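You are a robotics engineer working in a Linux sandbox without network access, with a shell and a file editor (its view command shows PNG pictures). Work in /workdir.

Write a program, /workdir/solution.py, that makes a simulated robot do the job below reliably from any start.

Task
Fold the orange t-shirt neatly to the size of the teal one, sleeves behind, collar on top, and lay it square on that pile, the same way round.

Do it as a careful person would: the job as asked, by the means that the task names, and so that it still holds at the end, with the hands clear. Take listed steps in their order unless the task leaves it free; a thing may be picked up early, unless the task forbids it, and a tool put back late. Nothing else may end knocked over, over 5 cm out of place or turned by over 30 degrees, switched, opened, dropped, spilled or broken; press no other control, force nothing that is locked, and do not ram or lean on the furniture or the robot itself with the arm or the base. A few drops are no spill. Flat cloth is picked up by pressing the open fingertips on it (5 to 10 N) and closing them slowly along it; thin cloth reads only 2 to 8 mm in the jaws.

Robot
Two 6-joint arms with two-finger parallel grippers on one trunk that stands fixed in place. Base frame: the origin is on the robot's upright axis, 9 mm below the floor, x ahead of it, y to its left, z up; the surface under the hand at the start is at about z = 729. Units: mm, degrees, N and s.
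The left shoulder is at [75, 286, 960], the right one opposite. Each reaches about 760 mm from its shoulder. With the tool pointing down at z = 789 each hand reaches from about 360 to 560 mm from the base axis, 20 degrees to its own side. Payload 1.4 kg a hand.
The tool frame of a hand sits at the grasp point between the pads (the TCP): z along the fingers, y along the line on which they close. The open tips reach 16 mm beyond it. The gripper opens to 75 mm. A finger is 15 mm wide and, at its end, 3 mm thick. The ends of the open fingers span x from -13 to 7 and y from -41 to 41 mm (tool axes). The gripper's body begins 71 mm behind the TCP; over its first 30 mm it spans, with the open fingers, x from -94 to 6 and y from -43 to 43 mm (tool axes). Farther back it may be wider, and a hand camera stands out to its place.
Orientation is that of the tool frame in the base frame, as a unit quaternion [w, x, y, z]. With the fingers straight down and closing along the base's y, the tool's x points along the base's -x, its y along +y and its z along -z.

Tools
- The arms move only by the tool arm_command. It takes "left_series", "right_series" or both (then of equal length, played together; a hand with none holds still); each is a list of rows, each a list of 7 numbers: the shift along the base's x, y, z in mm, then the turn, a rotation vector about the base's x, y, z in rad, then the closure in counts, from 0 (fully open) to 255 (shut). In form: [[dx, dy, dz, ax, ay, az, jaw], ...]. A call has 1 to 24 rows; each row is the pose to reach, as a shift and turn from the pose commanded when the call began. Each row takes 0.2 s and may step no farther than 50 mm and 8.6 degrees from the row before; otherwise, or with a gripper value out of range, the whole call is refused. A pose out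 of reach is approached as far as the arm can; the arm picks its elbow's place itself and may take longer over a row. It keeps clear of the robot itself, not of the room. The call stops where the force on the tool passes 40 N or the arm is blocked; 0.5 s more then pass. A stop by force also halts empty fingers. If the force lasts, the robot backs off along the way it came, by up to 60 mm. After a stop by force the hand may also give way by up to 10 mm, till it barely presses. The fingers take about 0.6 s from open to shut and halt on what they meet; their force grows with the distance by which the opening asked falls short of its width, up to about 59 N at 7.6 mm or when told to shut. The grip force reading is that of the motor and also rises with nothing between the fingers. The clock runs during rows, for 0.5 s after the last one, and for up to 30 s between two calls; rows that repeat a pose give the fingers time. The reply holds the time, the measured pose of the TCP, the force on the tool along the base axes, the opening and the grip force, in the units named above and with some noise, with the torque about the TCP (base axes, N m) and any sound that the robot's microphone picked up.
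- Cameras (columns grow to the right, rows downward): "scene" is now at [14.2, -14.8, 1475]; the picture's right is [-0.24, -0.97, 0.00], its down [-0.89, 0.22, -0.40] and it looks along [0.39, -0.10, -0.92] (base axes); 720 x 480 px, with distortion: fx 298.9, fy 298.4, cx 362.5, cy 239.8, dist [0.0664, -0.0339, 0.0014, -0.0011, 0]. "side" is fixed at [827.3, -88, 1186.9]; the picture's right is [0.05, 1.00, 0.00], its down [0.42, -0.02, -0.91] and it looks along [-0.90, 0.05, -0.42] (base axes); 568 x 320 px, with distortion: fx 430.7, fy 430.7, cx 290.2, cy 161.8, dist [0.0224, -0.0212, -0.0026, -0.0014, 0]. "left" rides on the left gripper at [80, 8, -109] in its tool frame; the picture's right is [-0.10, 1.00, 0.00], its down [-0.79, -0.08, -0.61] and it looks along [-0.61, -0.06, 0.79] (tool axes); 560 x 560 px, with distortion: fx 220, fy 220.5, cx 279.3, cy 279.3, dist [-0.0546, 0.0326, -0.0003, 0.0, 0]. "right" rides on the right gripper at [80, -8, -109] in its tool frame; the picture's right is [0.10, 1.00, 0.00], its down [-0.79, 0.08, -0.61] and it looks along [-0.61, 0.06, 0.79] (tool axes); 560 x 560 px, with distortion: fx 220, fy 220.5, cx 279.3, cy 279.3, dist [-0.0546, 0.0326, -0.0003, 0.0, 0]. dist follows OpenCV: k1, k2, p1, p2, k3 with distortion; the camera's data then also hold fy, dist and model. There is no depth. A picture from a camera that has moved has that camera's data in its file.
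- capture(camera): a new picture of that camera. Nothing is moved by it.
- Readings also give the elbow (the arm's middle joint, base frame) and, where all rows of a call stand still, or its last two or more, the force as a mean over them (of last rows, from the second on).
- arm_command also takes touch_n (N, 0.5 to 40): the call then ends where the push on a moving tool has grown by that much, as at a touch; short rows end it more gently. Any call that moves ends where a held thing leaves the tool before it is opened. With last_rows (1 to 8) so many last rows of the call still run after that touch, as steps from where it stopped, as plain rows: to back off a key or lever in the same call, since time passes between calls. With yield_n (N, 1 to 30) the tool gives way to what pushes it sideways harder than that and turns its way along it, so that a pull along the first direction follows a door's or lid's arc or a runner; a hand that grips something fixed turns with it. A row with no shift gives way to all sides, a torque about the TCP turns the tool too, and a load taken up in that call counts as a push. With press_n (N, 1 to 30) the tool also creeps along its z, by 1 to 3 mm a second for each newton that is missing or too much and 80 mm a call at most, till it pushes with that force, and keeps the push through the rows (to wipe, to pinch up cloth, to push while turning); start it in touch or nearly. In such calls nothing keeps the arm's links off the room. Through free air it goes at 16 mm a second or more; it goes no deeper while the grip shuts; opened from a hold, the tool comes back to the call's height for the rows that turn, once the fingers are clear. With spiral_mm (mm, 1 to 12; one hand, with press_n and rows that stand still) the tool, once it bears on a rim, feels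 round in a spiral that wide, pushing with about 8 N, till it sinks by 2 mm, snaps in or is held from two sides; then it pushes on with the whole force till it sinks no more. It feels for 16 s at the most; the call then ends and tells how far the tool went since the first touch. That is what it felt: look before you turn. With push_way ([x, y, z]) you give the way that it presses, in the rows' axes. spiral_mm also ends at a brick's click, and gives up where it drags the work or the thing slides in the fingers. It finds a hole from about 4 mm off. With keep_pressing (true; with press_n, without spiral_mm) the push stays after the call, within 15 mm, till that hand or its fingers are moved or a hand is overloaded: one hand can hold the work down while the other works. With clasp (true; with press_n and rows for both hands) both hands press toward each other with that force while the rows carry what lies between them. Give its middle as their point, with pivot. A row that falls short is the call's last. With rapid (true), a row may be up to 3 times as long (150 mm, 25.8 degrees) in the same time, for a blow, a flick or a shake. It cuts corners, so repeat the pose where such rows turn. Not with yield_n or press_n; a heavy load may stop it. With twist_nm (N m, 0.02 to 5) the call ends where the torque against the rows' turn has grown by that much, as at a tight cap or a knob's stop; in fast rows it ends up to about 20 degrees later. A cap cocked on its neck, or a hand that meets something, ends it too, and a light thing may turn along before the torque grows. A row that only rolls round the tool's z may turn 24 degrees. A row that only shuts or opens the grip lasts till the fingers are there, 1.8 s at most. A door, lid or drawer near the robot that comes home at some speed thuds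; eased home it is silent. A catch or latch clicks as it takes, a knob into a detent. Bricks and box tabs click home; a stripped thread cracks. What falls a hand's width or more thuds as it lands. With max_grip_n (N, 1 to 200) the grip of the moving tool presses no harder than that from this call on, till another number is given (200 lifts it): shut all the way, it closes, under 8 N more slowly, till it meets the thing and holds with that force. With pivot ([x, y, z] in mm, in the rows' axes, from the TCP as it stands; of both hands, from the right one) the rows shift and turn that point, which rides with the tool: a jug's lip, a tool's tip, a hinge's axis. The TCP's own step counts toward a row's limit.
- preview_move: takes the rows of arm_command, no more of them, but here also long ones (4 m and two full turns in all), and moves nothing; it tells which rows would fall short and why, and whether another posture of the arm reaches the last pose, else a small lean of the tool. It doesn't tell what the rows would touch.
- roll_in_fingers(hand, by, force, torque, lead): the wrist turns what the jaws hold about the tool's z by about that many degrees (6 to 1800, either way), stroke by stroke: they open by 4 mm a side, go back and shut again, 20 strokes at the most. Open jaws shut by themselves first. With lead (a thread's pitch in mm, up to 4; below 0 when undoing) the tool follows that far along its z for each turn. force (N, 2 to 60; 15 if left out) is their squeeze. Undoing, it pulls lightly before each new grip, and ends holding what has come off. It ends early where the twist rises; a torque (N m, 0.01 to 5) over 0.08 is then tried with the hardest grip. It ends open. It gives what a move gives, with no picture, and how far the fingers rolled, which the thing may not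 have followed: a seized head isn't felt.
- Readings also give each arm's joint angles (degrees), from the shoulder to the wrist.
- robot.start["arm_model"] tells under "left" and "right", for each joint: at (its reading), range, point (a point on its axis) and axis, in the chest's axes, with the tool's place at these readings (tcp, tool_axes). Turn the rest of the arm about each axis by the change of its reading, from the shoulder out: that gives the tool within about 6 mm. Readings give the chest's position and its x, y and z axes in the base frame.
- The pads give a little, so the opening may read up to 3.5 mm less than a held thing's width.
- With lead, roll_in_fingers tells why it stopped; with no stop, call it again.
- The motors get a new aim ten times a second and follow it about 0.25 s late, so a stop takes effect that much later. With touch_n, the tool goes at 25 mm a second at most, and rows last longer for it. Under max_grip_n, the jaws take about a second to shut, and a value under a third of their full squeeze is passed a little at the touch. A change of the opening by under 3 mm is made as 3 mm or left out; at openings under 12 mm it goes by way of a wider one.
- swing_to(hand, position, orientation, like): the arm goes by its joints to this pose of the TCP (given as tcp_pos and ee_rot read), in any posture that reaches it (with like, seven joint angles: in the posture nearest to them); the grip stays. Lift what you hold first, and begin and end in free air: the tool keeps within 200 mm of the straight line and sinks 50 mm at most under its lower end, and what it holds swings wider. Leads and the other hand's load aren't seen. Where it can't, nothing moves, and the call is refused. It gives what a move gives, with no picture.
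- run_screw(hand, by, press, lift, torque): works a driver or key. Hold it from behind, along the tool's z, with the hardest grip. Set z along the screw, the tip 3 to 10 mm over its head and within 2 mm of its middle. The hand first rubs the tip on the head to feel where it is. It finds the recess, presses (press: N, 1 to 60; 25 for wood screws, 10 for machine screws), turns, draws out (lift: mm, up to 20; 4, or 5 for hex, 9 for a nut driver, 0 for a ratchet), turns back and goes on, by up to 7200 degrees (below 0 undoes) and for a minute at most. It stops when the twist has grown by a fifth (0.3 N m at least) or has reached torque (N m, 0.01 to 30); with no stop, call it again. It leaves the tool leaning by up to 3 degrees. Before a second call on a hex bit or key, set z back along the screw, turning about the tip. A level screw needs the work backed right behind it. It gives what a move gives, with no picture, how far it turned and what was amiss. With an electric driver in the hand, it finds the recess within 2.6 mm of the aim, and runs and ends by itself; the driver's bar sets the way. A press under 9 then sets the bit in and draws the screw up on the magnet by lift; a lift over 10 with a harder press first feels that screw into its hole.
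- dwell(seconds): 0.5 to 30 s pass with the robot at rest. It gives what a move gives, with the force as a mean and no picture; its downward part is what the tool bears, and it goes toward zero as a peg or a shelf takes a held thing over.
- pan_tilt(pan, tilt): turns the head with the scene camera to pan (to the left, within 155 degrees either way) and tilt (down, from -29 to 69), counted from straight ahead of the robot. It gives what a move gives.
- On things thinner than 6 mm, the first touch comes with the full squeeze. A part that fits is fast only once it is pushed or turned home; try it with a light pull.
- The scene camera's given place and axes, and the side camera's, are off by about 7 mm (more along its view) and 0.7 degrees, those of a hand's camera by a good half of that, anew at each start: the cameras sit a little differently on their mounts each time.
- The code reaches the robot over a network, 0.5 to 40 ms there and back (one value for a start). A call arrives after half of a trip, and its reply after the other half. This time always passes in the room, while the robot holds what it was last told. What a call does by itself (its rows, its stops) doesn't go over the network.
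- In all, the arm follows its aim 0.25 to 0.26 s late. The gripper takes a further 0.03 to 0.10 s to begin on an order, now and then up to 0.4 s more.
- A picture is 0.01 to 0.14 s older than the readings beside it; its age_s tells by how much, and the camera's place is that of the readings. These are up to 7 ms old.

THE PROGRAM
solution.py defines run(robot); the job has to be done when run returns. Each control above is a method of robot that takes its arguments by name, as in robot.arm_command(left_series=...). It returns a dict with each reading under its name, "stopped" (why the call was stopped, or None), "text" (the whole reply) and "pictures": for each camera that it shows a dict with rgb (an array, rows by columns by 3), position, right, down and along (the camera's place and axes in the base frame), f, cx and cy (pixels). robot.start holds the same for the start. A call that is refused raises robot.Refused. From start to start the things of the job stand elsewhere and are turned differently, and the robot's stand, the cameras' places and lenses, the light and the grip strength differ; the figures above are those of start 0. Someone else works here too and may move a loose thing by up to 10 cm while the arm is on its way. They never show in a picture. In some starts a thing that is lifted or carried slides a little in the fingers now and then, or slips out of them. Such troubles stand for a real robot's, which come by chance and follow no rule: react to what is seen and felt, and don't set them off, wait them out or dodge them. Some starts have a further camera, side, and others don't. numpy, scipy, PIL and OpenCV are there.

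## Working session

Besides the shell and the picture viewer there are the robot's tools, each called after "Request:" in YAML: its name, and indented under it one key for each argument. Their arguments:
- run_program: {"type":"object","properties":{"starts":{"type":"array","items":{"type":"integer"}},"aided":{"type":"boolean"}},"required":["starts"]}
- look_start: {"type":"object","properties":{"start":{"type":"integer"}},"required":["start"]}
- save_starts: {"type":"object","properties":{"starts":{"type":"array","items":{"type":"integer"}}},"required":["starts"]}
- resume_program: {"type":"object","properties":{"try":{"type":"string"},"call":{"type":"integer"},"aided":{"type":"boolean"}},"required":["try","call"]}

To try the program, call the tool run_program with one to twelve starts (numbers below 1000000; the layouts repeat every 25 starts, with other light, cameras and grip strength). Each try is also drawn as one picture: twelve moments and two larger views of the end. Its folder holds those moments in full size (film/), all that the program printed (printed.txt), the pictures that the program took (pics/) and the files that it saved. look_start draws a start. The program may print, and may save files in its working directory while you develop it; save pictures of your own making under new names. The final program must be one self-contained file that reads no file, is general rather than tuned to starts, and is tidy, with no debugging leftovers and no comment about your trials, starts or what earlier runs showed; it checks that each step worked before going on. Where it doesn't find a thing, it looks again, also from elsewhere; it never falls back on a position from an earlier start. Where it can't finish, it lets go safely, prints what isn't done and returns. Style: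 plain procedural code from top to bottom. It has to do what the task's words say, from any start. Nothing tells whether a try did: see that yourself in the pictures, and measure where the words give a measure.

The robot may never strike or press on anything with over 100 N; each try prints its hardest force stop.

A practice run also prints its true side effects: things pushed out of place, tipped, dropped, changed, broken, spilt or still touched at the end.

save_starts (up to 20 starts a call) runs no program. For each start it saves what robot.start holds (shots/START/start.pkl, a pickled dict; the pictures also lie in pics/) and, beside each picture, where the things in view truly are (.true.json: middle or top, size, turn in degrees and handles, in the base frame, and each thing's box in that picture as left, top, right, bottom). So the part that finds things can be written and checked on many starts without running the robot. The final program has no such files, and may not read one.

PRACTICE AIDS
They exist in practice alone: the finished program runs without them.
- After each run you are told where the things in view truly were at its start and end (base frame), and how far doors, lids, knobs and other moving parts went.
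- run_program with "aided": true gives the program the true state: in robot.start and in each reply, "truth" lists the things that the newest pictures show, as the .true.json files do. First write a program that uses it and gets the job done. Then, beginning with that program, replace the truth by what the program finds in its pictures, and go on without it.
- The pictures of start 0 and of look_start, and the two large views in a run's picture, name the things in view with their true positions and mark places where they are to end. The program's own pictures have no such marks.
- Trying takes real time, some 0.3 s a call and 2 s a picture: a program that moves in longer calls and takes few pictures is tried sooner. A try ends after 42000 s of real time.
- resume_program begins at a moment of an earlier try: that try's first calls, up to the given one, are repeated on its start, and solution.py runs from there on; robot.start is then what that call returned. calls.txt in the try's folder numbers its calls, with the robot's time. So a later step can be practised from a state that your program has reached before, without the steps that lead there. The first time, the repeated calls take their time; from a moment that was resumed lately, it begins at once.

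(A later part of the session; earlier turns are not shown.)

```bash
cd /workdir/dev; cat a_motion.py c_hands.py
```

```text
"""Folds the orange t-shirt and lays it on the pile of folded shirts.

Lengths are in mm, angles in degrees, places in the robot's base frame.
"""
import itertools
import re

import cv2
import numpy as np
from scipy import ndimage
from scipy.optimize import least_squares
from scipy.spatial.transform import Rotation

# ---------------------------------------------------------------- the robot

HANDS = ("left", "right")
SIDE = {"left": 1.0, "right": -1.0}
OTHER = {"left": "right", "right": "left"}
UP = np.array([0.0, 0.0, 1.0])
BASE = {"left": np.array([60.0, 300.0, 960.0]), "right": np.array([60.0, -300.0, 960.0])}
SHOULDER_OUT, UPPER_ARM, FOREARM, FOREARM_BEND = 20.0, 264.0, 252.3, 13.76
WRIST, TOOL, TOOL_OFFSET = 74.0, 166.3, 44.0
JOINT_LOW = np.array([-140.0, -85.0, 28.0, -86.0, -84.0, -115.0])
JOINT_HIGH = np.array([140.0, 115.0, 165.0, 86.0, 84.0, 115.0])
TIP = np.array([-3.0, 0.0, 13.0])  # middle of the fingertips, in tool axes
# The hand's bulk as balls (x, y, z in tool axes, radius): fingers, body, wrist, camera.
HAND_BALLS = np.array([[0, 0, -10, 14], [-15, 0, -45, 30], [-44, 0, -85, 52], [-44, 0, -125, 36],
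                       [-44, 0, -170, 48], [80, 0, -109, 24], [30, 0, -100, 12]], float)
ARM_BALLS = np.array([[-140], [-70], [0], [70], [130], [190], [252]], float)  # their distances from the elbow
# Round each ball of hand and arm, the room that the other arm's balls must keep out of.
GUARD_RADII = np.array([28, 44, 62, 52, 84, 24, 12, 62, 80, 76, 72, 64, 58, 64], float)
SHELF_MIDDLE = np.array([0.0, 0.0, 828.0])  # the shelf that carries the arms
SHELF_HALF = np.array([161.0, 431.0, 32.0])
SHELF_GUARD = np.array([40, 54, 76, 62, 76, 48, 30], float)  # how far each ball of the hand must stay from it


# ---------------------------------------------------------------- geometry

def unit(v):
    return v / (np.linalg.norm(v, axis=-1, keepdims=True) + 1e-12)


def wrap(angle):
    return (angle + 180.0) % 360.0 - 180.0


def heading(v):
    return np.degrees(np.arctan2(v[..., 1], v[..., 0]))


def way(angle):
    return np.stack([np.cos(np.radians(angle)), np.sin(np.radians(angle))], -1)


def at(xy, z):
    return np.array([xy[0], xy[1], z], float)


def over(value, limit=0.0):
    return np.maximum(0.0, value - limit)


def placed(points, pose):
    """Points (to the left, ahead) of a frame (x, y, heading), as places on the table."""
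    points, pose = np.asarray(points, float), np.asarray(pose, float)
    return (pose[..., :2] + points[..., :1] * way(pose[..., 2] + 90)
            + points[..., 1:2] * way(pose[..., 2]))


def local(places, pose):
    """The reverse of placed."""
    return (places - pose[:2]) @ np.stack([way(pose[2] + 90), way(pose[2])], -1)


def angle_between(rots, others):
    """The turn from each orientation of one stack to each of another."""
    trace = rots.reshape(-1, 9) @ others.reshape(-1, 9).T
    return np.degrees(np.arccos(np.clip((trace - 1) / 2, -1, 1)))


def turned(axis, angle):
    return Rotation.from_rotvec(np.multiply.outer(angle, axis), degrees=True).as_matrix()


def tool_rot(yaw, lean=0.0, bank=0.0):
    """Fingers down, the back of the hand facing yaw; the tips lean that way, and bank to its left."""
    yaw, lean, bank = np.broadcast_arrays(yaw, lean, bank)
    angles = np.stack([yaw, 180.0 - lean, -bank], -1).reshape(-1, 3)
    return Rotation.from_euler("ZYX", angles, degrees=True).as_matrix().reshape(yaw.shape + (3, 3))


def joints_for(hand, pos, rot):
    """Joint angles for a stack of tool poses; beyond reach the elbow angle leaves its range."""
    x, z = rot[..., 0], rot[..., 2]
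    wrist = pos - TOOL * z - TOOL_OFFSET * x - BASE[hand]
    yaw = np.arctan2(wrist[..., 1], wrist[..., 0])
    out = np.stack([np.cos(yaw), np.sin(yaw), 0 * yaw], -1)
    pitch = np.arctan2((z * out).sum(-1), z[..., 2]) % (2 * np.pi)
    bank = np.arcsin(np.clip((z * np.cross(UP, out)).sum(-1), -1, 1))
    r = np.hypot(wrist[..., 0], wrist[..., 1]) - SHOULDER_OUT - WRIST * np.sin(pitch)
    h = wrist[..., 2] - WRIST * np.cos(pitch)
    c = (r * r + h * h - UPPER_ARM ** 2 - FOREARM ** 2) / (2 * UPPER_ARM * FOREARM)
    bend = np.arccos(np.clip(c, -1, 1)) - over(c, 1)
    shoulder = np.arctan2(r, h) - np.arctan2(FOREARM * np.sin(bend), UPPER_ARM + FOREARM * np.cos(bend))
    elbow = bend + np.radians(FOREARM_BEND)
    x0 = np.cos(pitch)[..., None] * out - np.sin(pitch)[..., None] * UP
    roll = np.arctan2((np.cross(x0, x) * z).sum(-1), (x0 * x).sum(-1))
    return np.degrees(np.stack([yaw, shoulder, elbow, pitch - shoulder - elbow, bank, roll], -1))


def pose_for(hand, joints):
    """The tool pose at these joint angles."""
    yaw, shoulder, elbow, flex, bank, roll = np.radians(joints)
    out = np.array([np.cos(yaw), np.sin(yaw), 0])
    pitch = shoulder + elbow + flex
    slopes = np.array([shoulder, shoulder + elbow - np.radians(FOREARM_BEND), pitch, pitch + np.pi / 2])
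    upper, fore, link, x0 = np.outer(np.sin(slopes), out) + np.outer(np.cos(slopes), UP)
    wrist = BASE[hand] + SHOULDER_OUT * out + UPPER_ARM * upper + FOREARM * fore + WRIST * link
    z = np.cos(bank) * link + np.sin(bank) * np.cross(UP, out)
    x = np.cos(roll) * x0 + np.sin(roll) * np.cross(z, x0)
    return wrist + TOOL * z + TOOL_OFFSET * x, np.stack([x, np.cross(z, x), z], -1)


def joint_room(hand, pos, rot):
    """How far the tightest joint is from its end."""
    joints = joints_for(hand, pos, rot)
    return np.minimum(joints - JOINT_LOW, JOINT_HIGH - joints).min(-1)


def ball_places(pos, rot):
    return pos[..., None, :] + np.einsum("...ij,kj->...ki", rot, HAND_BALLS[:, :3])


def arm_balls(hand, pos, rot):
    """The places of the balls that stand for the hand and the arm."""
    yaw, shoulder, elbow = np.moveaxis(np.radians(joints_for(hand, pos, rot)[..., :3, None, None]), -3, 0)
    out = np.cos(yaw) * [1, 0, 0] + np.sin(yaw) * [0, 1, 0]
    upper, fore = (np.sin(slope) * out + np.cos(slope) * UP
                   for slope in (shoulder, shoulder + elbow - np.radians(FOREARM_BEND)))
    arm = BASE[hand] + SHOULDER_OUT * out + (UPPER_ARM - over(-ARM_BALLS)) * upper + over(ARM_BALLS) * fore
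    return np.concatenate([ball_places(pos, rot), arm], -2)


def room_between(balls, others):
    """The clearance between two arms, or between those of two stacks."""
    squares = ((balls ** 2).sum(-1)[..., None] + (others ** 2).sum(-1)[..., None, :]
               - 2 * balls @ np.swapaxes(others, -1, -2))
    return (np.sqrt(over(squares)) - GUARD_RADII[:, None] - GUARD_RADII).min((-2, -1))


# ---------------------------------------------------------------- moving the arms
# A stance is (place of the TCP, orientation, opening). job["aim"] holds each hand's commanded one.

def measured(job, hand):
    w, x, y, z = job["reply"][hand + "_ee_rot"]
    return np.array(job["reply"][hand + "_tcp_pos"], float), Rotation.from_quat([x, y, z, w]).as_matrix()


def tip_of(stance):
    return stance[0] + stance[1] @ TIP


def stance_at(tip, rot, gap):
    return tip - rot @ TIP, rot, gap


def rows_needed(start, goal, step, turn):
    share = max(np.linalg.norm(goal[0] - start[0]) / step, angle_between(start[1], goal[1]).item() / turn)
    return max(1, int(np.ceil(share)))


def line(start, goal, rows):
    """Evenly spaced stances that lead from one stance to another."""
    turn = Rotation.from_matrix(goal[1] @ start[1].T).as_rotvec()
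    return [(start[0] + (goal[0] - start[0]) * s, Rotation.from_rotvec(turn * s).as_matrix() @ start[1], goal[2])
            for s in np.arange(1, rows + 1) / rows]


def play(job, paths):
    """Takes the hands through equally long lists of stances. False if the robot stopped on the way."""
    rows = {hand: [job["aim"][hand]] for hand in paths}
    for goals in zip(*paths.values()):
        count = max(rows_needed(rows[hand][-1], goal, 125, 22) for hand, goal in zip(paths, goals))
        for hand, goal in zip(paths, goals):
            rows[hand] += line(rows[hand][-1], goal, count)
    series = {}
    for hand, (first, *rest) in rows.items():
        series[hand + "_series"] = [
            np.r_[pos - first[0], Rotation.from_matrix(rot @ first[1].T).as_rotvec(),
                  np.clip(255 * (1 - gap / 75), 0, 255)].tolist() for pos, rot, gap in rest[:24]]
    reply = job["reply"] = job["robot"].arm_command(**series, rapid=True)
    # A call ends at a row that falls short. If that is by little, the path goes on from there.
    shortfalls = re.findall(r"(left|right) hand out of reach.*?row (\d+).*?short by ([\d.]+) mm", reply["text"])
    played = 1 + min([24] + [int(row) for _, row, _ in shortfalls])
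    job["aim"].update({hand: path[:played][-1] for hand, path in rows.items()})
    for hand, _, short in shortfalls:
        pos, rot, gap = job["aim"][hand]
        job["aim"][hand] = pos + float(short) * unit(measured(job, hand)[0] - pos), rot, gap
        job["adrift"].add(hand)
    if reply["stopped"] or any(float(short) > 70 for _, _, short in shortfalls):
        job["aim"].update({hand: (*measured(job, hand), job["aim"][hand][2]) for hand in rows})
        job["adrift"].update(rows)
        return False
    rest = {hand: path[played:] for hand, path in rows.items() if len(path) > played}
    return not rest or play(job, rest)


def set_gap(job, hands, gap):
    return play(job, {hand: [(*job["aim"][hand][:2], gap)] for hand in hands})


def travel(job, goals):
    """Moves through free air, by the joints, to a stance for each hand."""
    starts = {hand: joints_for(hand, *job["aim"][hand][:2]) for hand in HANDS}
    changes = {hand: joints_for(hand, *goals.get(hand, job["aim"][hand])[:2]) - starts[hand] for hand in HANDS}
    count = 1 + int(max(np.linalg.norm(change / [12, 12, 12, 18, 18, 20]) for change in changes.values()))
    shares = np.arange(1, count + 1)[:, None] / count
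    # An arm may swing round, and roll its wrist, early or late on the way.
    timings = [shares + shares * (1 - shares) * [swing, 0, 0, 0, 0, roll]
               for swing, roll in itertools.product((0, 1, -1), repeat=2)]
    paths = {hand: [[pose_for(hand, starts[hand] + share * changes[hand]) for share in timing] for timing in timings]
             for hand in HANDS}
    left, right = (np.array([arm_balls(hand, *map(np.array, zip(*path))) for path in paths[hand]]) for hand in HANDS)
    cost = (over(30, room_between(left[:, None], right)) ** 2).sum(-1)
    picks = dict(zip(HANDS, np.unravel_index(cost.argmin(), cost.shape)))
    return play(job, {hand: [(*pose, goals[hand][2]) for pose in paths[hand][picks[hand]]] for hand in goals})


def park(job):
    """Takes the open hands out of the scene camera's view of the table."""
    goals = {hand: (*pose_for(hand, [SIDE[hand] * 62, 0, 100, 70, 0, 0]), job["aim"][hand][2])
             for hand in HANDS if job["aim"][hand][2] > 0}
    if not travel(job, goals):
        travel(job, goals)
    for hand in sorted(job["adrift"] & set(goals)):
        x, y, z, w = Rotation.from_matrix(goals[hand][1]).as_quat().tolist()
        job["reply"] = job["robot"].swing_to(hand=hand, position=goals[hand][0].tolist(), orientation=[w, x, y, z])
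        job["aim"][hand] = goals[hand]
        job["adrift"].remove(hand)


# ---------------------------------------------------------------- handling cloth
# A route is a list of points (u, v, height over the table) for a fingertip, in the frame of a pose.

def every(*values):
    """All combinations of the values, one to a row."""
    return np.stack(np.meshgrid(*values), -1).reshape(-1, len(values)).astype(float)


WRIST_ANGLES = every(np.arange(-49, 106, 7), np.arange(-36, 37, 12), np.arange(-110, 111, 10))
WRIST_TURNS = tool_rot(0, WRIST_ANGLES[:, 0], WRIST_ANGLES[:, 1]) @ turned(UP, WRIST_ANGLES[:, 2])
GRIP_YAWS, GRIP_LEANS = every(np.arange(-180, 180, 5), np.arange(-35, 46, 5)).T
GRIP_ROTS = tool_rot(GRIP_YAWS, GRIP_LEANS)
CLEARANCE = 22.0  # between the arms
OUT_OF_REACH = 260.0  # grips that cost more are not tried
LAY_POSES = every(np.arange(180, 761, 20), np.arange(-420, 421, 20), np.arange(-180, 180, 5))


def above(job, place, height):
    return at(place, job["table_z"] + height)


def height_of(job, hand):
    return tip_of(job["aim"][hand])[2] - job["table_z"]


def strain(job, hand, tip, rots):
    """A penalty for orientations that bring a joint near its end or the hand near shelf, table or pile."""
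    pos = tip - rots @ TIP
    balls, radii = ball_places(pos, rots), HAND_BALLS[:, 3]
    shelf = np.linalg.norm(over(abs(balls - SHELF_MIDDLE), SHELF_HALF), axis=-1) - SHELF_GUARD
    ground = job["table_z"] + PILE_HEIGHT * (outside_box(balls[..., :2], job["pile"], PILE_SIZE) < radii)
    height = (balls[..., 2] - radii - ground)[..., 2:]
    return 40 * over(4, joint_room(hand, pos, rots)) + 20 * over(-shelf.min(-1)) + 20 * over(4, height.min(-1))


def orientations(job, hand, tip, wished, other, care=10):
    """The orientations that a hand can take at a place, and their costs beside the other hand's stance."""
    options = np.concatenate([turned(UP, heading(tip - BASE[hand])) @ WRIST_TURNS, wished[None]])
    cost = strain(job, hand, tip, options) + angle_between(options, wished)[:, 0]
    room = room_between(arm_balls(hand, tip - options @ TIP, options), arm_balls(OTHER[hand], *other[:2]))
    return options, cost + care * (over(-room) + 0.3 * over(CLEARANCE, room))


def reachable_path(job, hand, wishes, other_path, care):
    """Stances that follow the wished fingertip places exactly and their orientations as well as the arm can."""
    rots, cost, layers = job["aim"][hand][1][None], np.zeros(1), []
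    rolls = np.unwrap([wrap(heading(wished[:, 1]) - 90 - heading(tip - BASE[hand])) for tip, wished, _ in wishes],
                      period=360)
    for (tip, wished, _), excess, other in zip(wishes, rolls - np.clip(rolls, -135, 135), other_path):
        options, own = orientations(job, hand, tip, turned(UP, -excess) @ wished, other, care)
        near = np.argsort(own + 20 * over(angle_between(options, rots[cost.argmin()])[:, 0], 45))[:350]
        step = angle_between(options[near], rots)
        total = cost + 0.08 * step ** 2 + 5 * over(step, 20) + 1000 * over(step, 45)
        rots, cost = options[near], total.min(1) + own[near]
        layers.append((rots, total.argmin(1)))
    choice, path = cost.argmin(), []
    for (tip, _, gap), (rots, before) in zip(wishes[::-1], layers[::-1]):
        path.insert(0, stance_at(tip, rots[choice], gap))
        choice = before[choice]
    return path


def carry(job, waypoints, steps):
    """Takes the fingertips through waypoints (place, wished orientation), each leg at its step per row."""
    wishes = {hand: [(tip_of(job["aim"][hand]), *job["aim"][hand][1:])] for hand in waypoints}
    for leg, step in enumerate(steps):
        goals = {hand: (*points[leg], job["aim"][hand][2]) for hand, points in waypoints.items()}
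        count = max(rows_needed(wishes[hand][-1], goals[hand], step, 12) for hand in goals)
        for hand in goals:
            wishes[hand] += line(wishes[hand][-1], goals[hand], count)
    paths = {hand: [stance_at(*wish) for wish in path[1:]] for hand, path in wishes.items()}
    for hand, care in list(zip(2 * list(wishes), (1, 10, 10)))[2 - len(wishes):]:
        other_path = paths.get(OTHER[hand], itertools.repeat(job["aim"][OTHER[hand]]))
        paths[hand] = reachable_path(job, hand, wishes[hand][1:], other_path, care)
    return play(job, paths)


def shut_hands(job):
    return [hand for hand in HANDS if job["aim"][hand][2] == 0]


def holds(job, hand, thickness=0.6):
    return job["aim"][hand][2] == 0 and job["reply"][hand + "_grip_width"] > thickness


def follow(job, pose, routes, rots, steps):
    """Carries the cloth along routes. False if a hand lost it or was stopped."""
    waypoints = {hand: [(above(job, place, max(point[2], ground_at(job, place) + 12)), rots[hand])
                        for place, point in zip(placed(route, pose), route)] for hand, route in routes.items()}
    return carry(job, waypoints, steps) and all(holds(job, hand) for hand in routes)


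def reach_of(hand, places):
    return np.linalg.norm(places - BASE[hand][:2], axis=-1)


def give_of(hand, place):
    """How the soft arm gives at this place, outward and up, under a push of about 7 N."""
    reach, outward = reach_of(hand, place), unit(place - BASE[hand][:2])
    return at(np.interp(reach, [300, 480, 600, 660], [3, 8, 23, 29]) * outward, 19 * (reach / 450) ** 2)


def sag_of(hand, place):
    """How much lower than usual the soft arm hangs at this place."""
    return 0.06 * over(reach_of(hand, place), 450)


def pressing_cost(job, hand, place):
    """For each of GRIP_ROTS, a penalty for coming down at this place and pressing there."""
    tip = above(job, place, ground_at(job, place))
    pressed = tip - give_of(hand, place) - GRIP_ROTS @ TIP
    return (strain(job, hand, tip, GRIP_ROTS) + strain(job, hand, tip + 50 * UP, GRIP_ROTS) + 0.02 * GRIP_LEANS ** 2
            + 4 * over(-25, GRIP_LEANS) + 40 * over(1, joint_room(hand, pressed, GRIP_ROTS)))


def choose_grips(job, spots, weight):
    """For each hand's (place, heading to close along): the cost and the grips (place, orientation)."""
    options = {hand: (np.zeros(1), None, arm_balls(hand, *job["aim"][hand][:2])[None]) for hand in HANDS}
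    for hand, (place, axis) in spots.items():
        tip = above(job, place, ground_at(job, place))
        cost = (pressing_cost(job, hand, place) + weight * abs(wrap(2 * (GRIP_YAWS + 90 - axis))) / 2
                + 0.1 * abs(wrap(GRIP_YAWS + SIDE[hand] * 50)))
        best = np.argsort(cost)[:250]
        options[hand] = cost[best], GRIP_ROTS[best], arm_balls(hand, tip - GRIP_ROTS[best] @ TIP, GRIP_ROTS[best])
    left, right = options.values()
    total = left[0][:, None] + right[0] + 10 * over(CLEARANCE, room_between(left[2][:, None], right[2]))
    if len(spots) == 2:
        total += 4 * over(spots["right"][0][1] - spots["left"][0][1], 70)
    picks = dict(zip(HANDS, np.unravel_index(total.argmin(), total.shape)))
    return total.min(), {hand: (spots[hand][0], options[hand][1][picks[hand]]) for hand in spots}


def grips_for(job, spots, weight):
    """Gives one or two spots to the hands that suit them best, in the spots' order. None if out of reach."""
    cost, grips = cheapest(choose_grips(job, dict(zip(hands, spots)), weight)
                           for hands in itertools.permutations(HANDS, len(spots)))
    return grips if cost < OUT_OF_REACH else None


def crossing_cost(left, right, room=190):
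    """A penalty for places of the two hands at which one comes near or across the other's arm."""
    cost = 0
    for hand, own, other in (("left", left, right), ("right", right, left)):
        arm = unit(own - BASE[hand][:2])
        apart = other - own
        aside = SIDE[hand] * (arm[..., 1] * apart[..., 0] - arm[..., 0] * apart[..., 1])
        cost = cost + 3 * over(room, np.where((arm * apart).sum(-1) > 0, np.linalg.norm(apart, axis=-1), aside))
    return cost


def reach_cost(hand, places, height=None):
    """A penalty for places where a hand can hardly hold cloth at this height, or (no height) pinch it."""
    far = 590 if height is None else np.interp(height, [0, 100, 240, 430, 560], [670, 720, 745, 725, 660])
    distance = reach_of(hand, places)
    near = 275 if height is None else np.interp(height, [100, 400], [245, 210])
    return (0.3 * over(distance, far - 60) + 2 * over(distance, far) + 6 * over(distance, far + 30)
            + 3 * over(near, places[..., 0]) + 2 * over(near, distance))


def free_room(job, places):
    """How far places are from the table's edge and from the pile."""
    return np.minimum(-outside_box(places, job["table"], TABLE_SIZE), outside_box(places, job["pile"], PILE_SIZE))


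def ground_cost(job, footprint, poses=LAY_POSES):
    """For each pose, a penalty for points (u, v) of the cloth that come near the pile or the table's edge."""
    cost = 0
    for point in footprint:
        places = placed(point, poses)
        overhang = outside_box(places, job["table"], TABLE_SIZE)
        cost = (cost + over(40, outside_box(places, job["pile"], PILE_SIZE)) ** 2
                + 0.3 * over(30 + overhang) ** 2 + over(overhang) ** 2)
    return np.sqrt(cost)


def route_cost(routes, room=180):
    """For each of LAY_POSES, a penalty for routes that the hands can hardly follow; no height means a pinch."""
    cost = 0
    for points in zip(*routes.values()):
        places = {hand: placed(point, LAY_POSES) for hand, point in zip(routes, points)}
        cost = cost + sum(reach_cost(hand, places[hand], *point[2:]) for hand, point in zip(routes, points))
        if len(places) == 2:
            cost += crossing_cost(places["left"], places["right"], room)
    return cost


def side_by_side(hands, span, profile):
    """Routes of two hands, the first on the left, along a profile of (v, height)."""
    return {hand: [(side * span / 2, *point) for point in profile] for hand, side in zip(hands, (1, -1))}


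def cheapest(choices):
    return min(choices, key=lambda choice: choice[0])


def ground_at(job, place):
    return PILE_HEIGHT if outside_box(place, job["pile"], PILE_SIZE) < 10 else 0.0


def firm_ground(job, place):
    """Whether a hand can press here, clear of the edges of the table and the pile."""
    return (outside_box(place, job["table"], TABLE_SIZE) < -15
            and not -20 < outside_box(place, job["pile"], PILE_SIZE) < 24)


def hover(job, grips, gap):
    """Brings the hands over their grips, opened by gap. False if the robot stopped on the way."""
    goals = {hand: stance_at(above(job, place, 135), rot, gap) for hand, (place, rot) in grips.items()}
    for hand, (place, rot) in grips.items():
        tip, other = tip_of(goals[hand]), goals.get(OTHER[hand], job["aim"][OTHER[hand]])
        options, cost = orientations(job, hand, tip, rot, other)
        goals[hand] = stance_at(tip, options[cost.argmin()], gap)
    return travel(job, goals)


def bite(job):
    """How far inside an edge to pinch: farther after each miss."""
    return 13.0 + 2 * min(job["misses"], 3)


def press_gently(job, grips):
    """Eases a hand that presses hard, and presses anew after a stop by force. False if the robot stopped."""
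    paths = {}
    for hand, (place, _) in grips.items():
        pos, rot, gap = job["aim"][hand]
        excess = job["reply"][hand + "_wrist_force"][2] - 14
        if job["reply"]["stopped"]:
            paths[hand] = [(pos - 0.7 * give_of(hand, place), rot, gap)]
        elif excess > 3:
            paths[hand] = [(pos + 0.5 * excess * UP, rot, gap)]
    return not paths or play(job, paths)


def press_on(job, grips, gap):
    """Presses the open fingertips on the cloth. False if the robot stopped.

    After a miss the fingers open wider, press harder and rock to one side or the other.
    """
    gap, force = gap + 4 * min(job["misses"], 3), 1 + 0.15 * min(job["misses"], 3)
    rock = turned([1, 0, 0], (0, 6, -6)[job["misses"] % 3])
    waypoints, pressed = {}, {}
    for hand, (place, rot) in grips.items():
        ground = above(job, place, ground_at(job, place))
        waypoints[hand] = [(ground + height * UP, rot) for height in (50, 24)]
        pressed[hand] = [stance_at(ground + height * UP - push * force * give_of(hand, place), rot @ rock, gap)
                         for height, push in ((16, 0), (9, 0), (3, 0), (3, 0.5), (3, 1))]
    if not (hover(job, grips, gap) and carry(job, waypoints, [45, 26])):
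        return False
    play(job, pressed)
    return press_gently(job, grips)


def take_hold(job, hands, pressed):
    """Shuts the fingers if they are pressed on the cloth. True if every hand then holds it; else they let go."""
    if pressed and set_gap(job, hands, 0) and all(holds(job, hand, 1.2) for hand in hands):
        job["misses"] = 0
        return True
    job["misses"] += 1
    let_go(job, hands)
    return False


def pinch(job, grips, gap=46):
    return take_hold(job, grips, press_on(job, grips, gap))


def let_go(job, hands, gap=40):
    """Opens the hands, draws them up out of the cloth and parks both arms."""
    set_gap(job, hands, gap)
    waypoints = {}
    for hand in hands:
        tip, rot = tip_of(job["aim"][hand]), job["aim"][hand][1]
        clear = tip + 60 * unit(UP - rot[:, 2])
        waypoints[hand] = [(clear, rot), (np.maximum(clear, [290, -np.inf, job["table_z"] + 170]), rot)]
    carry(job, waypoints, [25, 60])
    park(job)
```

```bash
cd /workdir/dev; grep -n -E "PLAN|STEP" ../runs/082_start720/log.txt | tail -30; sed -n '/^152/,/^170/p' ../runs/082_start720/log.txt | cut -c1-260 | head -60; cat lg.sh
```

```text
43:PLAN pile [654.5   78.27  35.02] [510.   500.    35.02] 54 {'left': array([40.,  0.])}
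56:STEP
77:PLAN open [680. 180. 165.] [432. 316. 416.  16.] None
83:STEP
97:PLAN collar 25 w104 m0.75 [443.32  53.77  -0.4 ] [ 13.07 -36.68] [580.  40.   0.] right
105:PLAN neck 44 w106 [432.62  17.13  16.43] [  5.42 -51.47]
120:PLAN S1 25 [524.02  97.23  79.78] [113.57 111.15 112.86 109.01] [ 150.99 -426.82]
121:PLAN face 1 0.71978736
123:PLAN S1 24 [523.89  97.35  79.82] [113.81 111.34 113.02 109.41] [ 150.99 -426.85]
138:PLAN S1 29 [531.31 108.86  80.81] [ 98.    98.35 101.7   97.91] [ 150.97 -432.26]
139:PLAN face -1 0.3703292
142:PLAN S1 26 [530.18 109.39  80.52] [ 98.5  99.5 102.8  98.9] [ 150.97 -431.39]
156:PLAN strip 195 440 [586.79  95.91  78.43] [187.08 183.56 189.09 192.2  191.4  191.45 191.8  191.8  190.24]
163:PLAN strip 194 444 [431.57 101.02 149.94] [184.84 184.84 187.57 189.03 190.76 190.76 192.03 192.03 188.57]
177:PLAN packet 204 224 6 [586.92  15.71 327.27] [-236.39  -47.38  -67.87] right 1
184:PLAN pile [501.14 478.86  26.92] [490.97 -36.67  35.14] 16 {'left': array([0., 0.])}
198:PLAN packet 207 226 11 [ 698.96 -200.57  403.12] [-492.15 -138.43   -0.6 ] right 1
205:PLAN packet 207 228 8 [782.77 -20.38 405.57] [-419.98   46.51    1.81] right 1
229:PLAN packet 216 217 9 [547.12 284.7  374.55]
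232:PLAN pile [460.91  76.26  83.17] [ 635.   -125.     83.17] 49 {'right': array([20.,  0.])}
#!/bin/bash
# lg.sh RUN START FROM TO
awk -v a=$3 -v b=$4 '/^#[0-9]/{n=substr($1,2)+0} n>=a&&n<=b' /workdir/runs/$1_start$2/log.txt | grep -v -E "capture|swing|MOVED folded blue" | sed -E 's/([0-9]{2})\.[0-9]+/\1/g; s/ +/ /g; s/out of reach, approached as far as the arm can//; s/arm_c //' | cut -c1-${5:-230}
```

```bash
cd /workdir/dev; sed -n '177,234p' ../runs/082_start720/log.txt | cut -c1-300; cat e_fold.py
```

```text
PLAN packet 204 224 6 [586.92  15.71 327.27] [-236.39  -47.38  -67.87] right 1
>> slide
#135 t273.4 arm_c n12 | r [552  38 870] F[3 4 0] w74.6
#136 t279.5 arm_c n24 | r [ 637 -134  754] F[2 3 4] w74.5
#137 t283.8 arm_c n19 | r [ 681 -235  867] F[ 1 -1  0] w74.6
#138 t286.1 arm_c n9 | l [189 541 996] F[1 2 1] w23.9 | r [ 189 -541  994] F[ 2 -3  2] w74.6
#139 capture scene ([[733.0, -124.0, 735.0], [783.0, -184.0, 733.0], [681.0, -180.0, 730.0], [721.0, -229.0, 737.0]], [788.0, -133.0, 727.0], 0.3, 767.0)
PLAN pile [501.14 478.86  26.92] [490.97 -36.67  35.14] 16 {'left': array([0., 0.])}
>> slide
#140 t289.4 arm_c n8 | l [499 477 875] F[-10  -3  -2] w74.7
PILE MOVED folded teal t-shirt [506.0, 479.0, 757.0] [506.0, 251.0, 754.0] -63.0 -58.0
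PILE MOVED folded blue t-shirt [498.0, 482.0, 735.0] [501.0, 252.0, 735.0] -66.0 -61.0
#141 t295.7 arm_c n24 | l [502 242 776] F[-1  4  8] w74.6
PILE MOVED folded teal t-shirt [506.0, 251.0, 754.0] [509.0, -12.0, 754.0] -58.0 -48.0
PILE MOVED folded blue t-shirt [501.0, 252.0, 735.0] [510.0, -15.0, 735.0] -61.0 -51.0
#142 t301.1 arm_c n24 | l [493 -31 780] F[-3  7  7] w74.6
PILE MOVED folded teal t-shirt [509.0, -12.0, 754.0] [505.0, -21.0, 757.0] -48.0 -47.0
PILE MOVED folded blue t-shirt [510.0, -15.0, 735.0] [507.0, -24.0, 735.0] -51.0 -50.0
#143 t304.2 arm_c n13 | l [482 -49 900] F[-4  6 -2] w74.7
#144 t307.1 arm_c n12 | l [189 541 997] F[2 4 3] w74.7 | r [ 189 -540  994] F[ 1 -1  0] w74.6
#145 capture scene ([[733.0, -124.0, 735.0], [783.0, -184.0, 733.0], [681.0, -180.0, 730.0], [721.0, -229.0, 737.0]], [788.0, -133.0, 727.0], 0.3, 767.0)
PLAN packet 207 226 11 [ 698.96 -200.57  403.12] [-492.15 -138.43   -0.6 ] right 1
>> slide
#146 t310.2 arm_c n9 | r [ 670 -220  870] F[-11   0  -1] w74.6
#147 t316.1 arm_c n24 | r [763 -30 785] F[7 1 2] w74.1
#148 t319.3 arm_c n13 | r [745 -22 848] F[10  4 -2] w74.6
#149 t322.3 arm_c n12 | l [189 541 997] F[2 2 0] w74.7 | r [ 189 -542  997] F[ 2 -4  2] w74.6
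#150 capture scene ([[815.0, 61.0, 735.0], [871.0, 0.0, 733.0], [768.0, 3.0, 730.0], [810.0, -44.0, 737.0]], [871.0, 54.0, 727.0], 0.3, 762.0)
PLAN packet 207 228 8 [782.77 -20.38 405.57] [-419.98   46.51    1.81] right 1
>> slide
#151 t326.4 arm_c n14 | l [750 -43 864] F[-11   5   4] w74.7
#152 t328.7 arm_c n24 | l [750 -38 821] F[-2  1  1] w74.7 !! left hand out of reach, approached as far as the arm can: row 4 (row 4: the arm is stretched; short by 12.0 mm and 0.0 degrees)
#153 t329.4 arm_c n24 | l [750 -37 818] F[ 0 -1  0] w74.7 !! left hand out of reach, approached as far as the arm can: row 1 (row 1: the arm is stretched; short by 13.0 mm and 0.0 degrees)
#154 t330.1 arm_c n24 | l [748 -37 808] F[0 0 0] w74.7 !! left hand out of reach, approached as far as the arm can: row 1 (row 1: the arm is stretched; short by 16.0 mm and 7.0 degrees)
#155 t330.9 arm_c n24 | l [748 -36 807] F[-1  1  1] w74.7 !! left hand out of reach, approached as far as the arm can: row 1 (row 1: the arm is stretched; short by 24.0 mm and 6.0 degrees)
#156 t331.7 arm_c n24 | l [747 -35 801] F[-4  1  3] w74.7 !! left hand out of reach, approached as far as the arm can: row 1 (row 1: the arm is stretched; short by 26.0 mm and 10.0 degrees)
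#157 t332.4 arm_c n24 | l [747 -36 800] F[-2  0  2] w74.7 !! left hand out of reach, approached as far as the arm can: row 1 (row 1: the arm is stretched; short by 30.0 mm and 11.0 degrees)
#158 t333.1 arm_c n24 | l [746 -35 798] F[0 0 0] w74.7 !! left hand out of reach, approached as far as the arm can: row 1 (row 1: the arm is stretched; short by 35.0 mm and 0.0 degrees)
#159 t333.9 arm_c n24 | l [746 -35 794] F[0 0 0] w74.7 !! left hand out of reach, approached as far as the arm can: row 1 (row 1: the arm is stretched; short by 38.0 mm and 11.0 degrees)
#160 t334.6 arm_c n24 | l [746 -35 794] F[0 0 0] w74.7 !! left hand out of reach, approached as far as the arm can: row 1 (row 1: the arm is stretched; short by 43.0 mm and 9.0 degrees)
#161 t335.3 arm_c n24 | l [746 -35 794] F[0 1 0] w74.7 !! left hand out of reach, approached as far as the arm can: row 1 (row 1: the arm is stretched; short by 47.0 mm and 16.0 degrees)
#162 t336.1 arm_c n24 | l [746 -35 795] F[ 0 -1  0] w74.7 !! left hand out of reach, approached as far as the arm can: row 1 (row 1: the arm is stretched; short by 55.0 mm and 9.0 degrees)
#163 t336.8 arm_c n24 | l [746 -32 789] F[0 0 3] w74.6 !! left hand out of reach, approached as far as the arm can: row 1 (row 1: the arm is stretched; short by 42.0 mm and 8.0 degrees)
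#164 t337.6 arm_c n24 | l [748 -28 794] F[ 0 -1  4] w74.4 !! left hand out of reach, approached as far as the arm can: row 1 (row 1: the arm is stretched; short by 12.0 mm and 0.0 degrees)
PILE MOVED folded teal t-shirt [504.0, -20.0, 757.0] [483.0, 85.0, 757.0] -46.0 -32.0
PILE MOVED folded blue t-shirt [506.0, -24.0, 735.0] [495.0, -3.0, 735.0] -50.0 -43.0
#165 t343.0 arm_c n24 | l [574 225 759] F[0 0 4] w74.6 !! the left forearm leant on something, up to 17 N
PILE MOVED folded teal t-shirt [483.0, 85.0, 757.0] [464.0, 75.0, 757.0] -32.0 -8.0
#166 t346.7 arm_c n16 | l [420 241 864] F[-3  0 -2] w74.7
#167 t348.8 arm_c n7 | l [180 541 995] F[1 4 1] w74.7 | r [ 189 -541  996] F[ 1 -3  2] w74.6
#168 t349.7 swing n0 | l [186 538 996] F[-2 -2 -2] w74.7
#169 capture scene ([[490.0, 346.0, 735.0], [576.0, 365.0, 733.0], [523.0, 277.0, 731.0], [581.0, 292.0, 736.0]], [520.0, 388.0, 727.0], 0.3, 764.0)
PLAN packet 216 217 9 [547.12 284.7  374.55]
>> make_room
#170 capture scene ([[490.0, 346.0, 735.0], [576.0, 365.0, 733.0], [523.0, 277.0, 731.0], [581.0, 292.0, 736.0]], [520.0, 388.0, 727.0], 0.3, 764.0)
PLAN pile [460.91  76.26  83.17] [ 635.   -125.     83.17] 49 {'right': array([20.,  0.])}
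>> slide
#171 t375.5 arm_c n11 | r [434  74 874] F[-8 -6 -1] w74.6


# ---------------------------------------------------------------- folding the sides
# The shirt hangs by the corners of its hem and its top is laid down. One hand, the keeper, holds on to its corner;
# the other takes the shoulder on that side. Laid face down by these two, that side falls over the back.
# A lay with the hands in the same order as before turns the shirt over; so it is laid until that brings the back up.
# In both lays the first of the hands is on the pose's left; side is 1 if that one is the keeper, else -1.

COLLAR_LAY = [(130, 490), (55, 420), (-50, 380), (-150, 330), (-240, 272), (-310, 220)]
SIDE_LAY = [(420, 405), (70, 50), (35, 18), (0, 12)]
SIDE_SPAN = 372.0  # from the hem's corner to the grip on the shoulder
SHOULDER_GRIP = 95.0  # from the middle line
KEEPER_REST = np.array([185.0, -300.0, 130.0])
FRONT, UNCLEAR, BACK = 1, 0, -1  # which face of the shirt is up


def arc(start, end, rise):
    """A route over which an edge is turned from one point (u, v) to another."""
    turns = np.linspace(0, np.pi, 7)[1:]
    return np.c_[start + np.outer(1 - np.cos(turns), np.subtract(end, start)) / 2,
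                 14 + rise * over(np.sin(turns)) ** 1.6]


def turn_over(job, grips, pose, routes, onward):
    """Carries an edge over and lets go of it while moving onward, which uncurls it. False if it was lost before."""
    rots = {hand: rot for hand, (_, rot) in grips.items()}
    done = follow(job, pose, routes, rots, [28] * len(routes["left"]))
    if done:
        set_gap(job, HANDS, 24)
        away = {hand: route[-1] + onward + np.outer([0, 40], UP) for hand, route in routes.items()}
        follow(job, pose, away, rots, [15, 25])
    let_go(job, HANDS, 24)
    return done


def plan_lays(job):
    """For each order of the hands and each keeper: cost and best pose of the collar's lay, and of the side's."""
    if job["plans"]:
        return job["plans"]
    collar_lays, side_lays = {}, {}
    top = np.r_[every([-170, -60, 60, 170], [0, -120]), every([-120, 0, 120], [70, -200])]
    body = np.r_[every([-225, -120, -15, 90, 190], [5, 100, 190, 280]), [(-165, 350), (-90, 320)]]
    askew_to_camera = over(abs((LAY_POSES[:, :2] * way(LAY_POSES[:, 2] + 90)).sum(-1)), 40)
    top_cost = 4 * ground_cost(job, top) + 1.5 * askew_to_camera
    for side in (1, -1):
        body_cost = 6 * ground_cost(job, body * [side, 1]) + 2 * over(
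            50, outside_box(placed((-side * 150, 410), LAY_POSES), job["pile"], PILE_SIZE))
        for hands in itertools.permutations(HANDS):
            keeper, other = hands[::side]
            cost = (top_cost + 0.7 * route_cost(side_by_side(hands, SHIRT_WIDTH, COLLAR_LAY))
                    + 2 * route_cost({keeper: [KEEPER_REST * [side, 1, 1]], other: [(side * SHOULDER_GRIP, -50)]}))
            collar_lays[hands, keeper] = cost.min(), LAY_POSES[cost.argmin()]
            cost = (body_cost + route_cost(side_by_side(hands, SIDE_SPAN, SIDE_LAY[::3]))
                    + 2 * route_cost({keeper: [(side * 160, 270)], other: [(-side * 155, 330)]}))
            side_lays[hands, keeper] = cost.min(), LAY_POSES[cost.argmin()]
    job["plans"] = collar_lays, side_lays
    return job["plans"]


def choose_side_lay(job, hands, keeper, face):
    """After this lay of the collar: the cost, the hands' order and the pose of the side's lay, and the face then up.

    The cloth lies smoothest after a second lay, with fresh grips, away from the robot.
    """
    choices = []
    for order, next_face, penalty in ((hands, -face, 130), (hands[::-1], face, 80)):
        cost, pose = plan_lays(job)[1][order, keeper]
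        choices.append((cost + penalty * (next_face == BACK) + 60 * (order == HANDS), order, pose, next_face))
    return cheapest(choices)


def choose_collar_lay(job, wished):
    """The cost, the hands' order (as wished, if that goes well), the keeper and the pose of the collar's lay."""
    choices = []
    for (hands, keeper), (cost, pose) in plan_lays(job)[0].items():
        side_cost = choose_side_lay(job, hands, keeper, FRONT)[0]
        penalty = 150 * (hands != wished) + 100 * (keeper == "left")
        choices.append((cost + 2 * over(cost, 250) + side_cost + penalty, hands, keeper, pose))
    return cheapest(choices)


def lay_collar(job, grips, span):
    """Lays the shirt's top down. Gives the hands' order, the keeper, the pose and the face that is up; or None."""
    wished = tuple(grips)
    for attempt in range(2):
        _, hands, keeper, pose = choose_collar_lay(job, wished)
        upright = turned_grips(grips, hands, pose)
        splayed = {hand: turned(at(way(pose[2]), 0), tilt) @ upright[hand] for hand, tilt in zip(hands, (-25, 25))}
        if not (follow(job, pose, side_by_side(hands, span, COLLAR_LAY[:1]), upright, [45])
                and follow(job, pose, side_by_side(hands, span, COLLAR_LAY[1:]), splayed, [35, 40, 40, 40, 35])):
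            set_down(job)
            return None
        outline, picture = see_shirt(job)
        neck, width, misfit = find_neck(outline, pose)
        mark = collar_mark(picture, neck, job["table_z"] + 6)
        print("PLAN collar %.0f w%.0f m%.2f" % (misfit, width, mark), np.r_[placed([0, -100], neck), neck[2]], local(neck[:2], pose), pose, keeper)
        if misfit < 60 and 72 < width < 116 and not 0.4 < mark < 0.5:
            return hands, keeper, pose, FRONT if mark > 0.45 else BACK
        if attempt > 0 and misfit < 105:
            return hands, keeper, pose, UNCLEAR
        carry(job, {hand: [(above(job, tip_of(job["aim"][hand]), 490), upright[hand])] for hand in HANDS}, [55])
        wished = hands[::-1] if mark < 0.4 else hands
    lay_open(job, grips, span)
    return None


def shoulder_spot(job, outline, neck, side):
    """The place on the shoulder where its side is to fold, and the heading to close along."""
    u = side * SHOULDER_GRIP
    return placed([u, np.clip(edge_along(outline, neck, u, True), -55, -10) - bite(job) - 4], neck), neck[2] + 90


def take_shoulder(job, hand, side, pose):
    """Pinches the shoulder of the top that was laid at this pose. Gives the grip, or None."""
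    for _ in range(4):
        outline, _ = see_shirt(job)
        neck, width, cost = find_neck(outline, pose)
        print("PLAN neck %.0f w%.0f" % (cost, width), np.r_[placed([0, -100], neck), neck[2]], local(neck[:2], pose))
        cost, grips = choose_grips(job, {hand: shoulder_spot(job, outline, neck, side)}, 2.0)
        if cost < OUT_OF_REACH and pinch(job, grips, 42):
            return grips[hand]
    return None


def lay_side(job, grips, hands, side, pose):
    """Lifts the shirt by hem corner and shoulder, lays it flat and turns that corner in. False if a hand lost it."""
    apart = over(SIDE_SPAN - 20, np.linalg.norm(grips["left"][0] - grips["right"][0])) / 2
    raised = {hand: [(above(job, place + [0, SIDE[hand] * min(apart, out)], max(height, height_of(job, hand))), rot)
                     for out, height in ((0, 60), (30, 190), (50, 330))] for hand, (place, rot) in grips.items()}
    rots, corner = turned_grips(grips, hands, pose), np.array([side * SIDE_SPAN / 2, 0])
    done = (carry(job, raised, [35, 55, 55])
            and follow(job, pose, side_by_side(hands, SIDE_SPAN, SIDE_LAY[:1]), rots, [45])
            and follow(job, pose, side_by_side(hands, SIDE_SPAN, SIDE_LAY[1:]), rots, [65, 30, 20])
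            and follow(job, pose, {hands[::side][0]: arc(corner, corner + [-side * 2, 98], 48)}, rots, [25] * 6))
    if done:
        let_go(job, HANDS, 34)
    else:
        set_down(job)
    return done


def measure_half_folded(outline, side, pose):
    """After the side's lay: the neck's pose, or None; and how far from the middle line the fold runs."""
    expected = np.r_[placed([-side * 230, 90], pose), pose[2] - side * 95]
    neck, _, misfit = find_neck(outline, expected, NECK_MARKS[side * NECK_MARKS[:, 0] > -70])
    corner = outline[np.argmax(local(outline, neck) @ [side, -1])]
    neck[2] = heading(neck[:2] - corner + side * SHIRT_WIDTH / 2 * way(neck[2] + 90))
    fold = -(side * sides_at(outline, neck, [-70, -130, -190, -370])).min(1)
    print("PLAN S1 %.0f" % misfit, np.r_[placed([side * 60, -210], neck), neck[2]], fold, local(corner, neck))
    return (neck if misfit < 90 and local(corner, neck)[1] < 45 - SHIRT_LENGTH else None), fold


def take_open_side(job, hands, side, pose):
    """Pinches the hem's corner and the shoulder on the side that lies open. Gives the grips, or None."""
    keeper, other = hands[::side]
    for _ in range(3):
        outline, _ = see_shirt(job)
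        neck, _ = measure_half_folded(outline, side, pose)
        if neck is None:
            break
        inward = neck[2] - side * 45
        corner = farthest(outline, inward + 180) + (bite(job) + 8) * way(inward)
        cost, grips = choose_grips(job, {keeper: (corner, inward), other: shoulder_spot(job, outline, neck, side)}, 1.0)
        if cost < OUT_OF_REACH and pinch(job, grips, 42):
            return grips
    return None


def fold_first_side(job, grips, hands, keeper, pose, face):
    """Lays the shirt face down with one side over its back. Gives the hands' order, the side and the pose; or None."""
    side = 1 if hands[0] == keeper else -1
    rest, rots = KEEPER_REST * [side, 1, 1], turned_grips(grips, hands, pose)
    if outside_box(placed(rest, pose), job["table"], TABLE_SIZE) > 90:  # a dropped corner would swing off the table
        follow(job, pose, {keeper: [rest], OTHER[keeper]: [(-side * 90, -290, 30)]}, rots, [40])
    let_go(job, [OTHER[keeper]])
    shoulder = follow(job, pose, {keeper: [rest]}, rots, [40]) and take_shoulder(job, OTHER[keeper], side, pose)
    if not shoulder:
        set_down(job)
        return None
    grips = {keeper: (placed(rest, pose), rots[keeper]), OTHER[keeper]: shoulder}
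    _, order, pose, face = choose_side_lay(job, hands, keeper, face)
    hands, side, flap_on_top = order, 1 if order[0] == keeper else -1, order == hands
    for lays in range(1, 6):
        if not grips or not lay_side(job, grips, hands, side, pose):
            break
        outline, picture = see_shirt(job)
        neck, fold = measure_half_folded(outline, side, pose)
        if neck is not None:
            print("PLAN face", face, collar_mark(picture, neck, job["table_z"] + 6))
            sleeve_out = (side * local(outline, neck)[:, 0]).max() > 210
            if collar_mark(picture, neck, job["table_z"] + 6) > (0.6 if face == BACK else 0.45):
                face = FRONT
            elif face == BACK and flap_on_top and sleeve_out and (79 if lays < 3 else 74) < fold[:3].mean() < 106:
                return hands, side, pose
        face, flap_on_top = BACK if face == FRONT else FRONT, True
        grips = lays < 5 and take_open_side(job, hands, side, pose)
        job["down"] = None if grips else pose[2]
    return None


def fold_second_side(job, hands, side, pose):
    """Turns the other sleeve and side over the back. Gives the heading of the collar, or None."""
    keeper, other = hands[::side]
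    for _ in range(3):
        outline, _ = see_shirt(job)
        neck, first_fold = measure_half_folded(outline, side, pose)
        if neck is None:
            break
        points = local(outline, neck) * [side, 1]
        tip, corner = (points[np.argmax(points @ outward)] for outward in ([1, 0.45], [1, -1]))
        starts = {other: tip - bite(job) * np.array([1.4, 0.8]), keeper: corner - bite(job) * np.array([1.4, -1.0])}
        folds = {other: np.clip(198 - first_fold[:3].mean(), 96, 118), keeper: np.clip(189 - first_fold[3], 94, 114)}
        cost, grips = choose_grips(job, {hand: (placed(start * [side, 1], neck), neck[2] + 90)
                                         for hand, start in starts.items()}, 0.3)
        if cost < OUT_OF_REACH and pinch(job, grips, 42):
            routes = {hand: arc((u, v), (2 * folds[hand] - u, v), 0.85 * (u - folds[hand])) * [side, 1, 1]
                      for hand, (u, v) in starts.items()}
            return neck[2] if turn_over(job, grips, neck, routes, [-side * 45, 0, 8]) else None
    return None


# ---------------------------------------------------------------- folding in half

HALF_SPAN = 120.0
HALF_LINE = -234.0  # the grips on the shoulders are mirrored in this line
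HALF_FOLD = [(0.04, 52), (0.16, 112), (0.34, 147), (0.56, 140), (0.79, 91), (0.95, 43), (1, 30)]  # share, height
STRIP_MARKS = [(0, -85), (0, -335)]  # where the strip is pressed to slide it
STRIP_MIDDLE, FOLDED_MIDDLE = (0, -210), (0, -345)


def measure_strip(outline, collar):
    """The pose of the strip's collar end, in line with the middles of both its ends; None if it is no neat strip."""
    lengthwise = heading(np.linalg.eigh(np.cov(outline.T))[1][:, 1])
    pose = np.r_[outline.mean(0), collar + wrap(2 * (lengthwise - collar)) / 2]
    levels = np.array([-395.0, -370, -345, -110, -85, -60])
    for _ in range(3):
        pose[:2] = placed([0, local(outline, pose)[:, 1].max()], pose)
        slope, offset = np.polyfit(levels, sides_at(outline, pose, levels).mean(1), 1)
        pose = np.r_[placed([offset, 0], pose), pose[2] + np.degrees(np.arctan(slope))]
    width, length = np.ptp(local(outline, pose), axis=0)
    print("PLAN strip %.0f %.0f" % (width, length), np.r_[placed([0, -210], pose), pose[2]], np.ptp(sides_at(outline, pose, np.arange(-60, -401, -40)), axis=1))
    waist = np.ptp(sides_at(outline, pose, [-140, -200, -260]), axis=1).mean()
    return pose if waist > 158 and width < 210 and abs(length - SHIRT_LENGTH) < 35 else None


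def between(start, goal, share, pivot=(0.0, 0.0)):
    """The pose part of the way to the goal, if the point pivot of the frame goes straight."""
    angle = start[..., 2] + share * wrap(goal[..., 2] - start[..., 2])
    middle = (1 - share) * placed(pivot, start) + share * placed(pivot, goal)
    origin = placed(np.negative(pivot), np.concatenate([middle, angle[..., None]], -1))
    return np.concatenate([origin, angle[..., None]], -1)


def pressing_rots(job, hand, mark, poses):
    """The cost and the orientations in which a hand stays on a point of the cloth as this passes through poses."""
    places = placed(mark, poses)
    turns = np.round((poses[:, 2] - poses[0, 2]) / 5).astype(int)
    order = np.array([np.roll(np.arange(len(GRIP_ROTS)).reshape(-1, 72), -turn, 1) for turn in turns])
    costs = np.array([pressing_cost(job, hand, place)[picks] for place, picks in zip(places, order)])
    total = costs.min(1).mean(0) + 0.1 * abs(wrap(2 * (GRIP_YAWS[:72] - poses[0, 2])))
    yaw = total.argmin()
    return total[yaw], [GRIP_ROTS[picks[cost[:, yaw].argmin(), yaw]] for picks, cost in zip(order, costs)]


def slide(job, marks, poses, height=8, push=0.3):
    """Presses open fingertips on points of a folded shirt and slides it, as it lies, through the poses."""
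    waypoints = {}
    for hand, mark in marks.items():
        places, rots = placed(mark, poses), pressing_rots(job, hand, mark, poses)[1]
        ground = ground_at(job, places[0])
        waypoints[hand] = ([(above(job, places[0], ground + height + 32), rots[0])]
                           + [(above(job, place, ground + height) - push * give_of(hand, place), rot)
                              for place, rot in zip(places, rots)]
                           + [(above(job, places[-1], ground + rise), rots[-1]) for rise in (6, 40, 130)])
    grips = {hand: (points[0][0][:2], points[0][1]) for hand, points in waypoints.items()}
    if hover(job, grips, 75) and carry(job, waypoints, [40, 10] + [15] * (len(poses) - 1) + [1 + 3 * push, 18, 50]):
        park(job)
    else:
        let_go(job, marks, 75)


def plan_half_fold(job, strip):
    """The best pose of the strip for carrying its collar away from the robot, and where the hands press to slide it."""
    marks = dict(zip(HANDS, sorted(STRIP_MARKS, key=lambda mark: -heading(placed(mark, strip)))))
    footprint = every([-95, 0, 95], np.linspace(0, -440, 5))
    berth, _, side = plan_draw(job)
    cost = (route_cost(side_by_side(HANDS[::-1], HALF_SPAN, [(-38, 0), (-425, 30), (-470, 30)]), 116)
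            + 0.5 * route_cost({hand: [(*mark, 0)] for hand, mark in marks.items()}, 140)
            + 0.5 * abs(wrap(LAY_POSES[:, 2] - 180)) + 10 * over(abs(wrap(LAY_POSES[:, 2] - strip[2])), 125)
            + 0.15 * np.linalg.norm(placed(FOLDED_MIDDLE, LAY_POSES) - placed(BESIDE_PILE * [side, 1], berth), axis=-1)
            + sum(8 * over(15, free_room(job, placed((u, 0), LAY_POSES))) for u in (-70, 70)))
    for share, weight in ((0.25, 2), (0.5, 2), (0.75, 2), (1, 6)):
        cost += weight * ground_cost(job, footprint, between(strip, LAY_POSES, share, STRIP_MIDDLE))
    return LAY_POSES[cost.argmin()], marks


def fold_in_half(job, collar):
    """Slides the strip to where both hands have room and folds it in half. Gives the collar's new heading, or None."""
    for attempt in range(6):
        outline, _ = see_shirt(job, 12)
        strip = measure_strip(outline, collar)
        if strip is None:
            break
        starts = {hand: (u, np.clip(edge_along(outline, strip, u, True), -25, -10) - bite(job) - 3)
                  for hand, u in zip(HANDS, (-HALF_SPAN / 2, HALF_SPAN / 2))}
        cost, grips = choose_grips(job, {hand: (placed(start, strip), strip[2]) for hand, start in starts.items()}, 1.0)
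        outer_finger_lower = turned(at(way(strip[2] + 90), 0), 5)
        if attempt == 0 or cost > OUT_OF_REACH:
            goal, marks = plan_half_fold(job, strip)
            poses = np.array([between(strip, goal, share, STRIP_MIDDLE) for share in np.linspace(0, 1, 8)])
            slide(job, marks, poses)
            collar = poses[4, 2]
        elif pinch(job, {hand: (place, outer_finger_lower @ rot) for hand, (place, rot) in grips.items()}, 44):
            routes = {hand: np.array([(u, v + 2 * share * (HALF_LINE - v), height) for share, height in HALF_FOLD])
                      for hand, (u, v) in starts.items()}
            return strip[2] + 180 if turn_over(job, grips, strip, routes, [0, -48, -6]) else None
    return None
```

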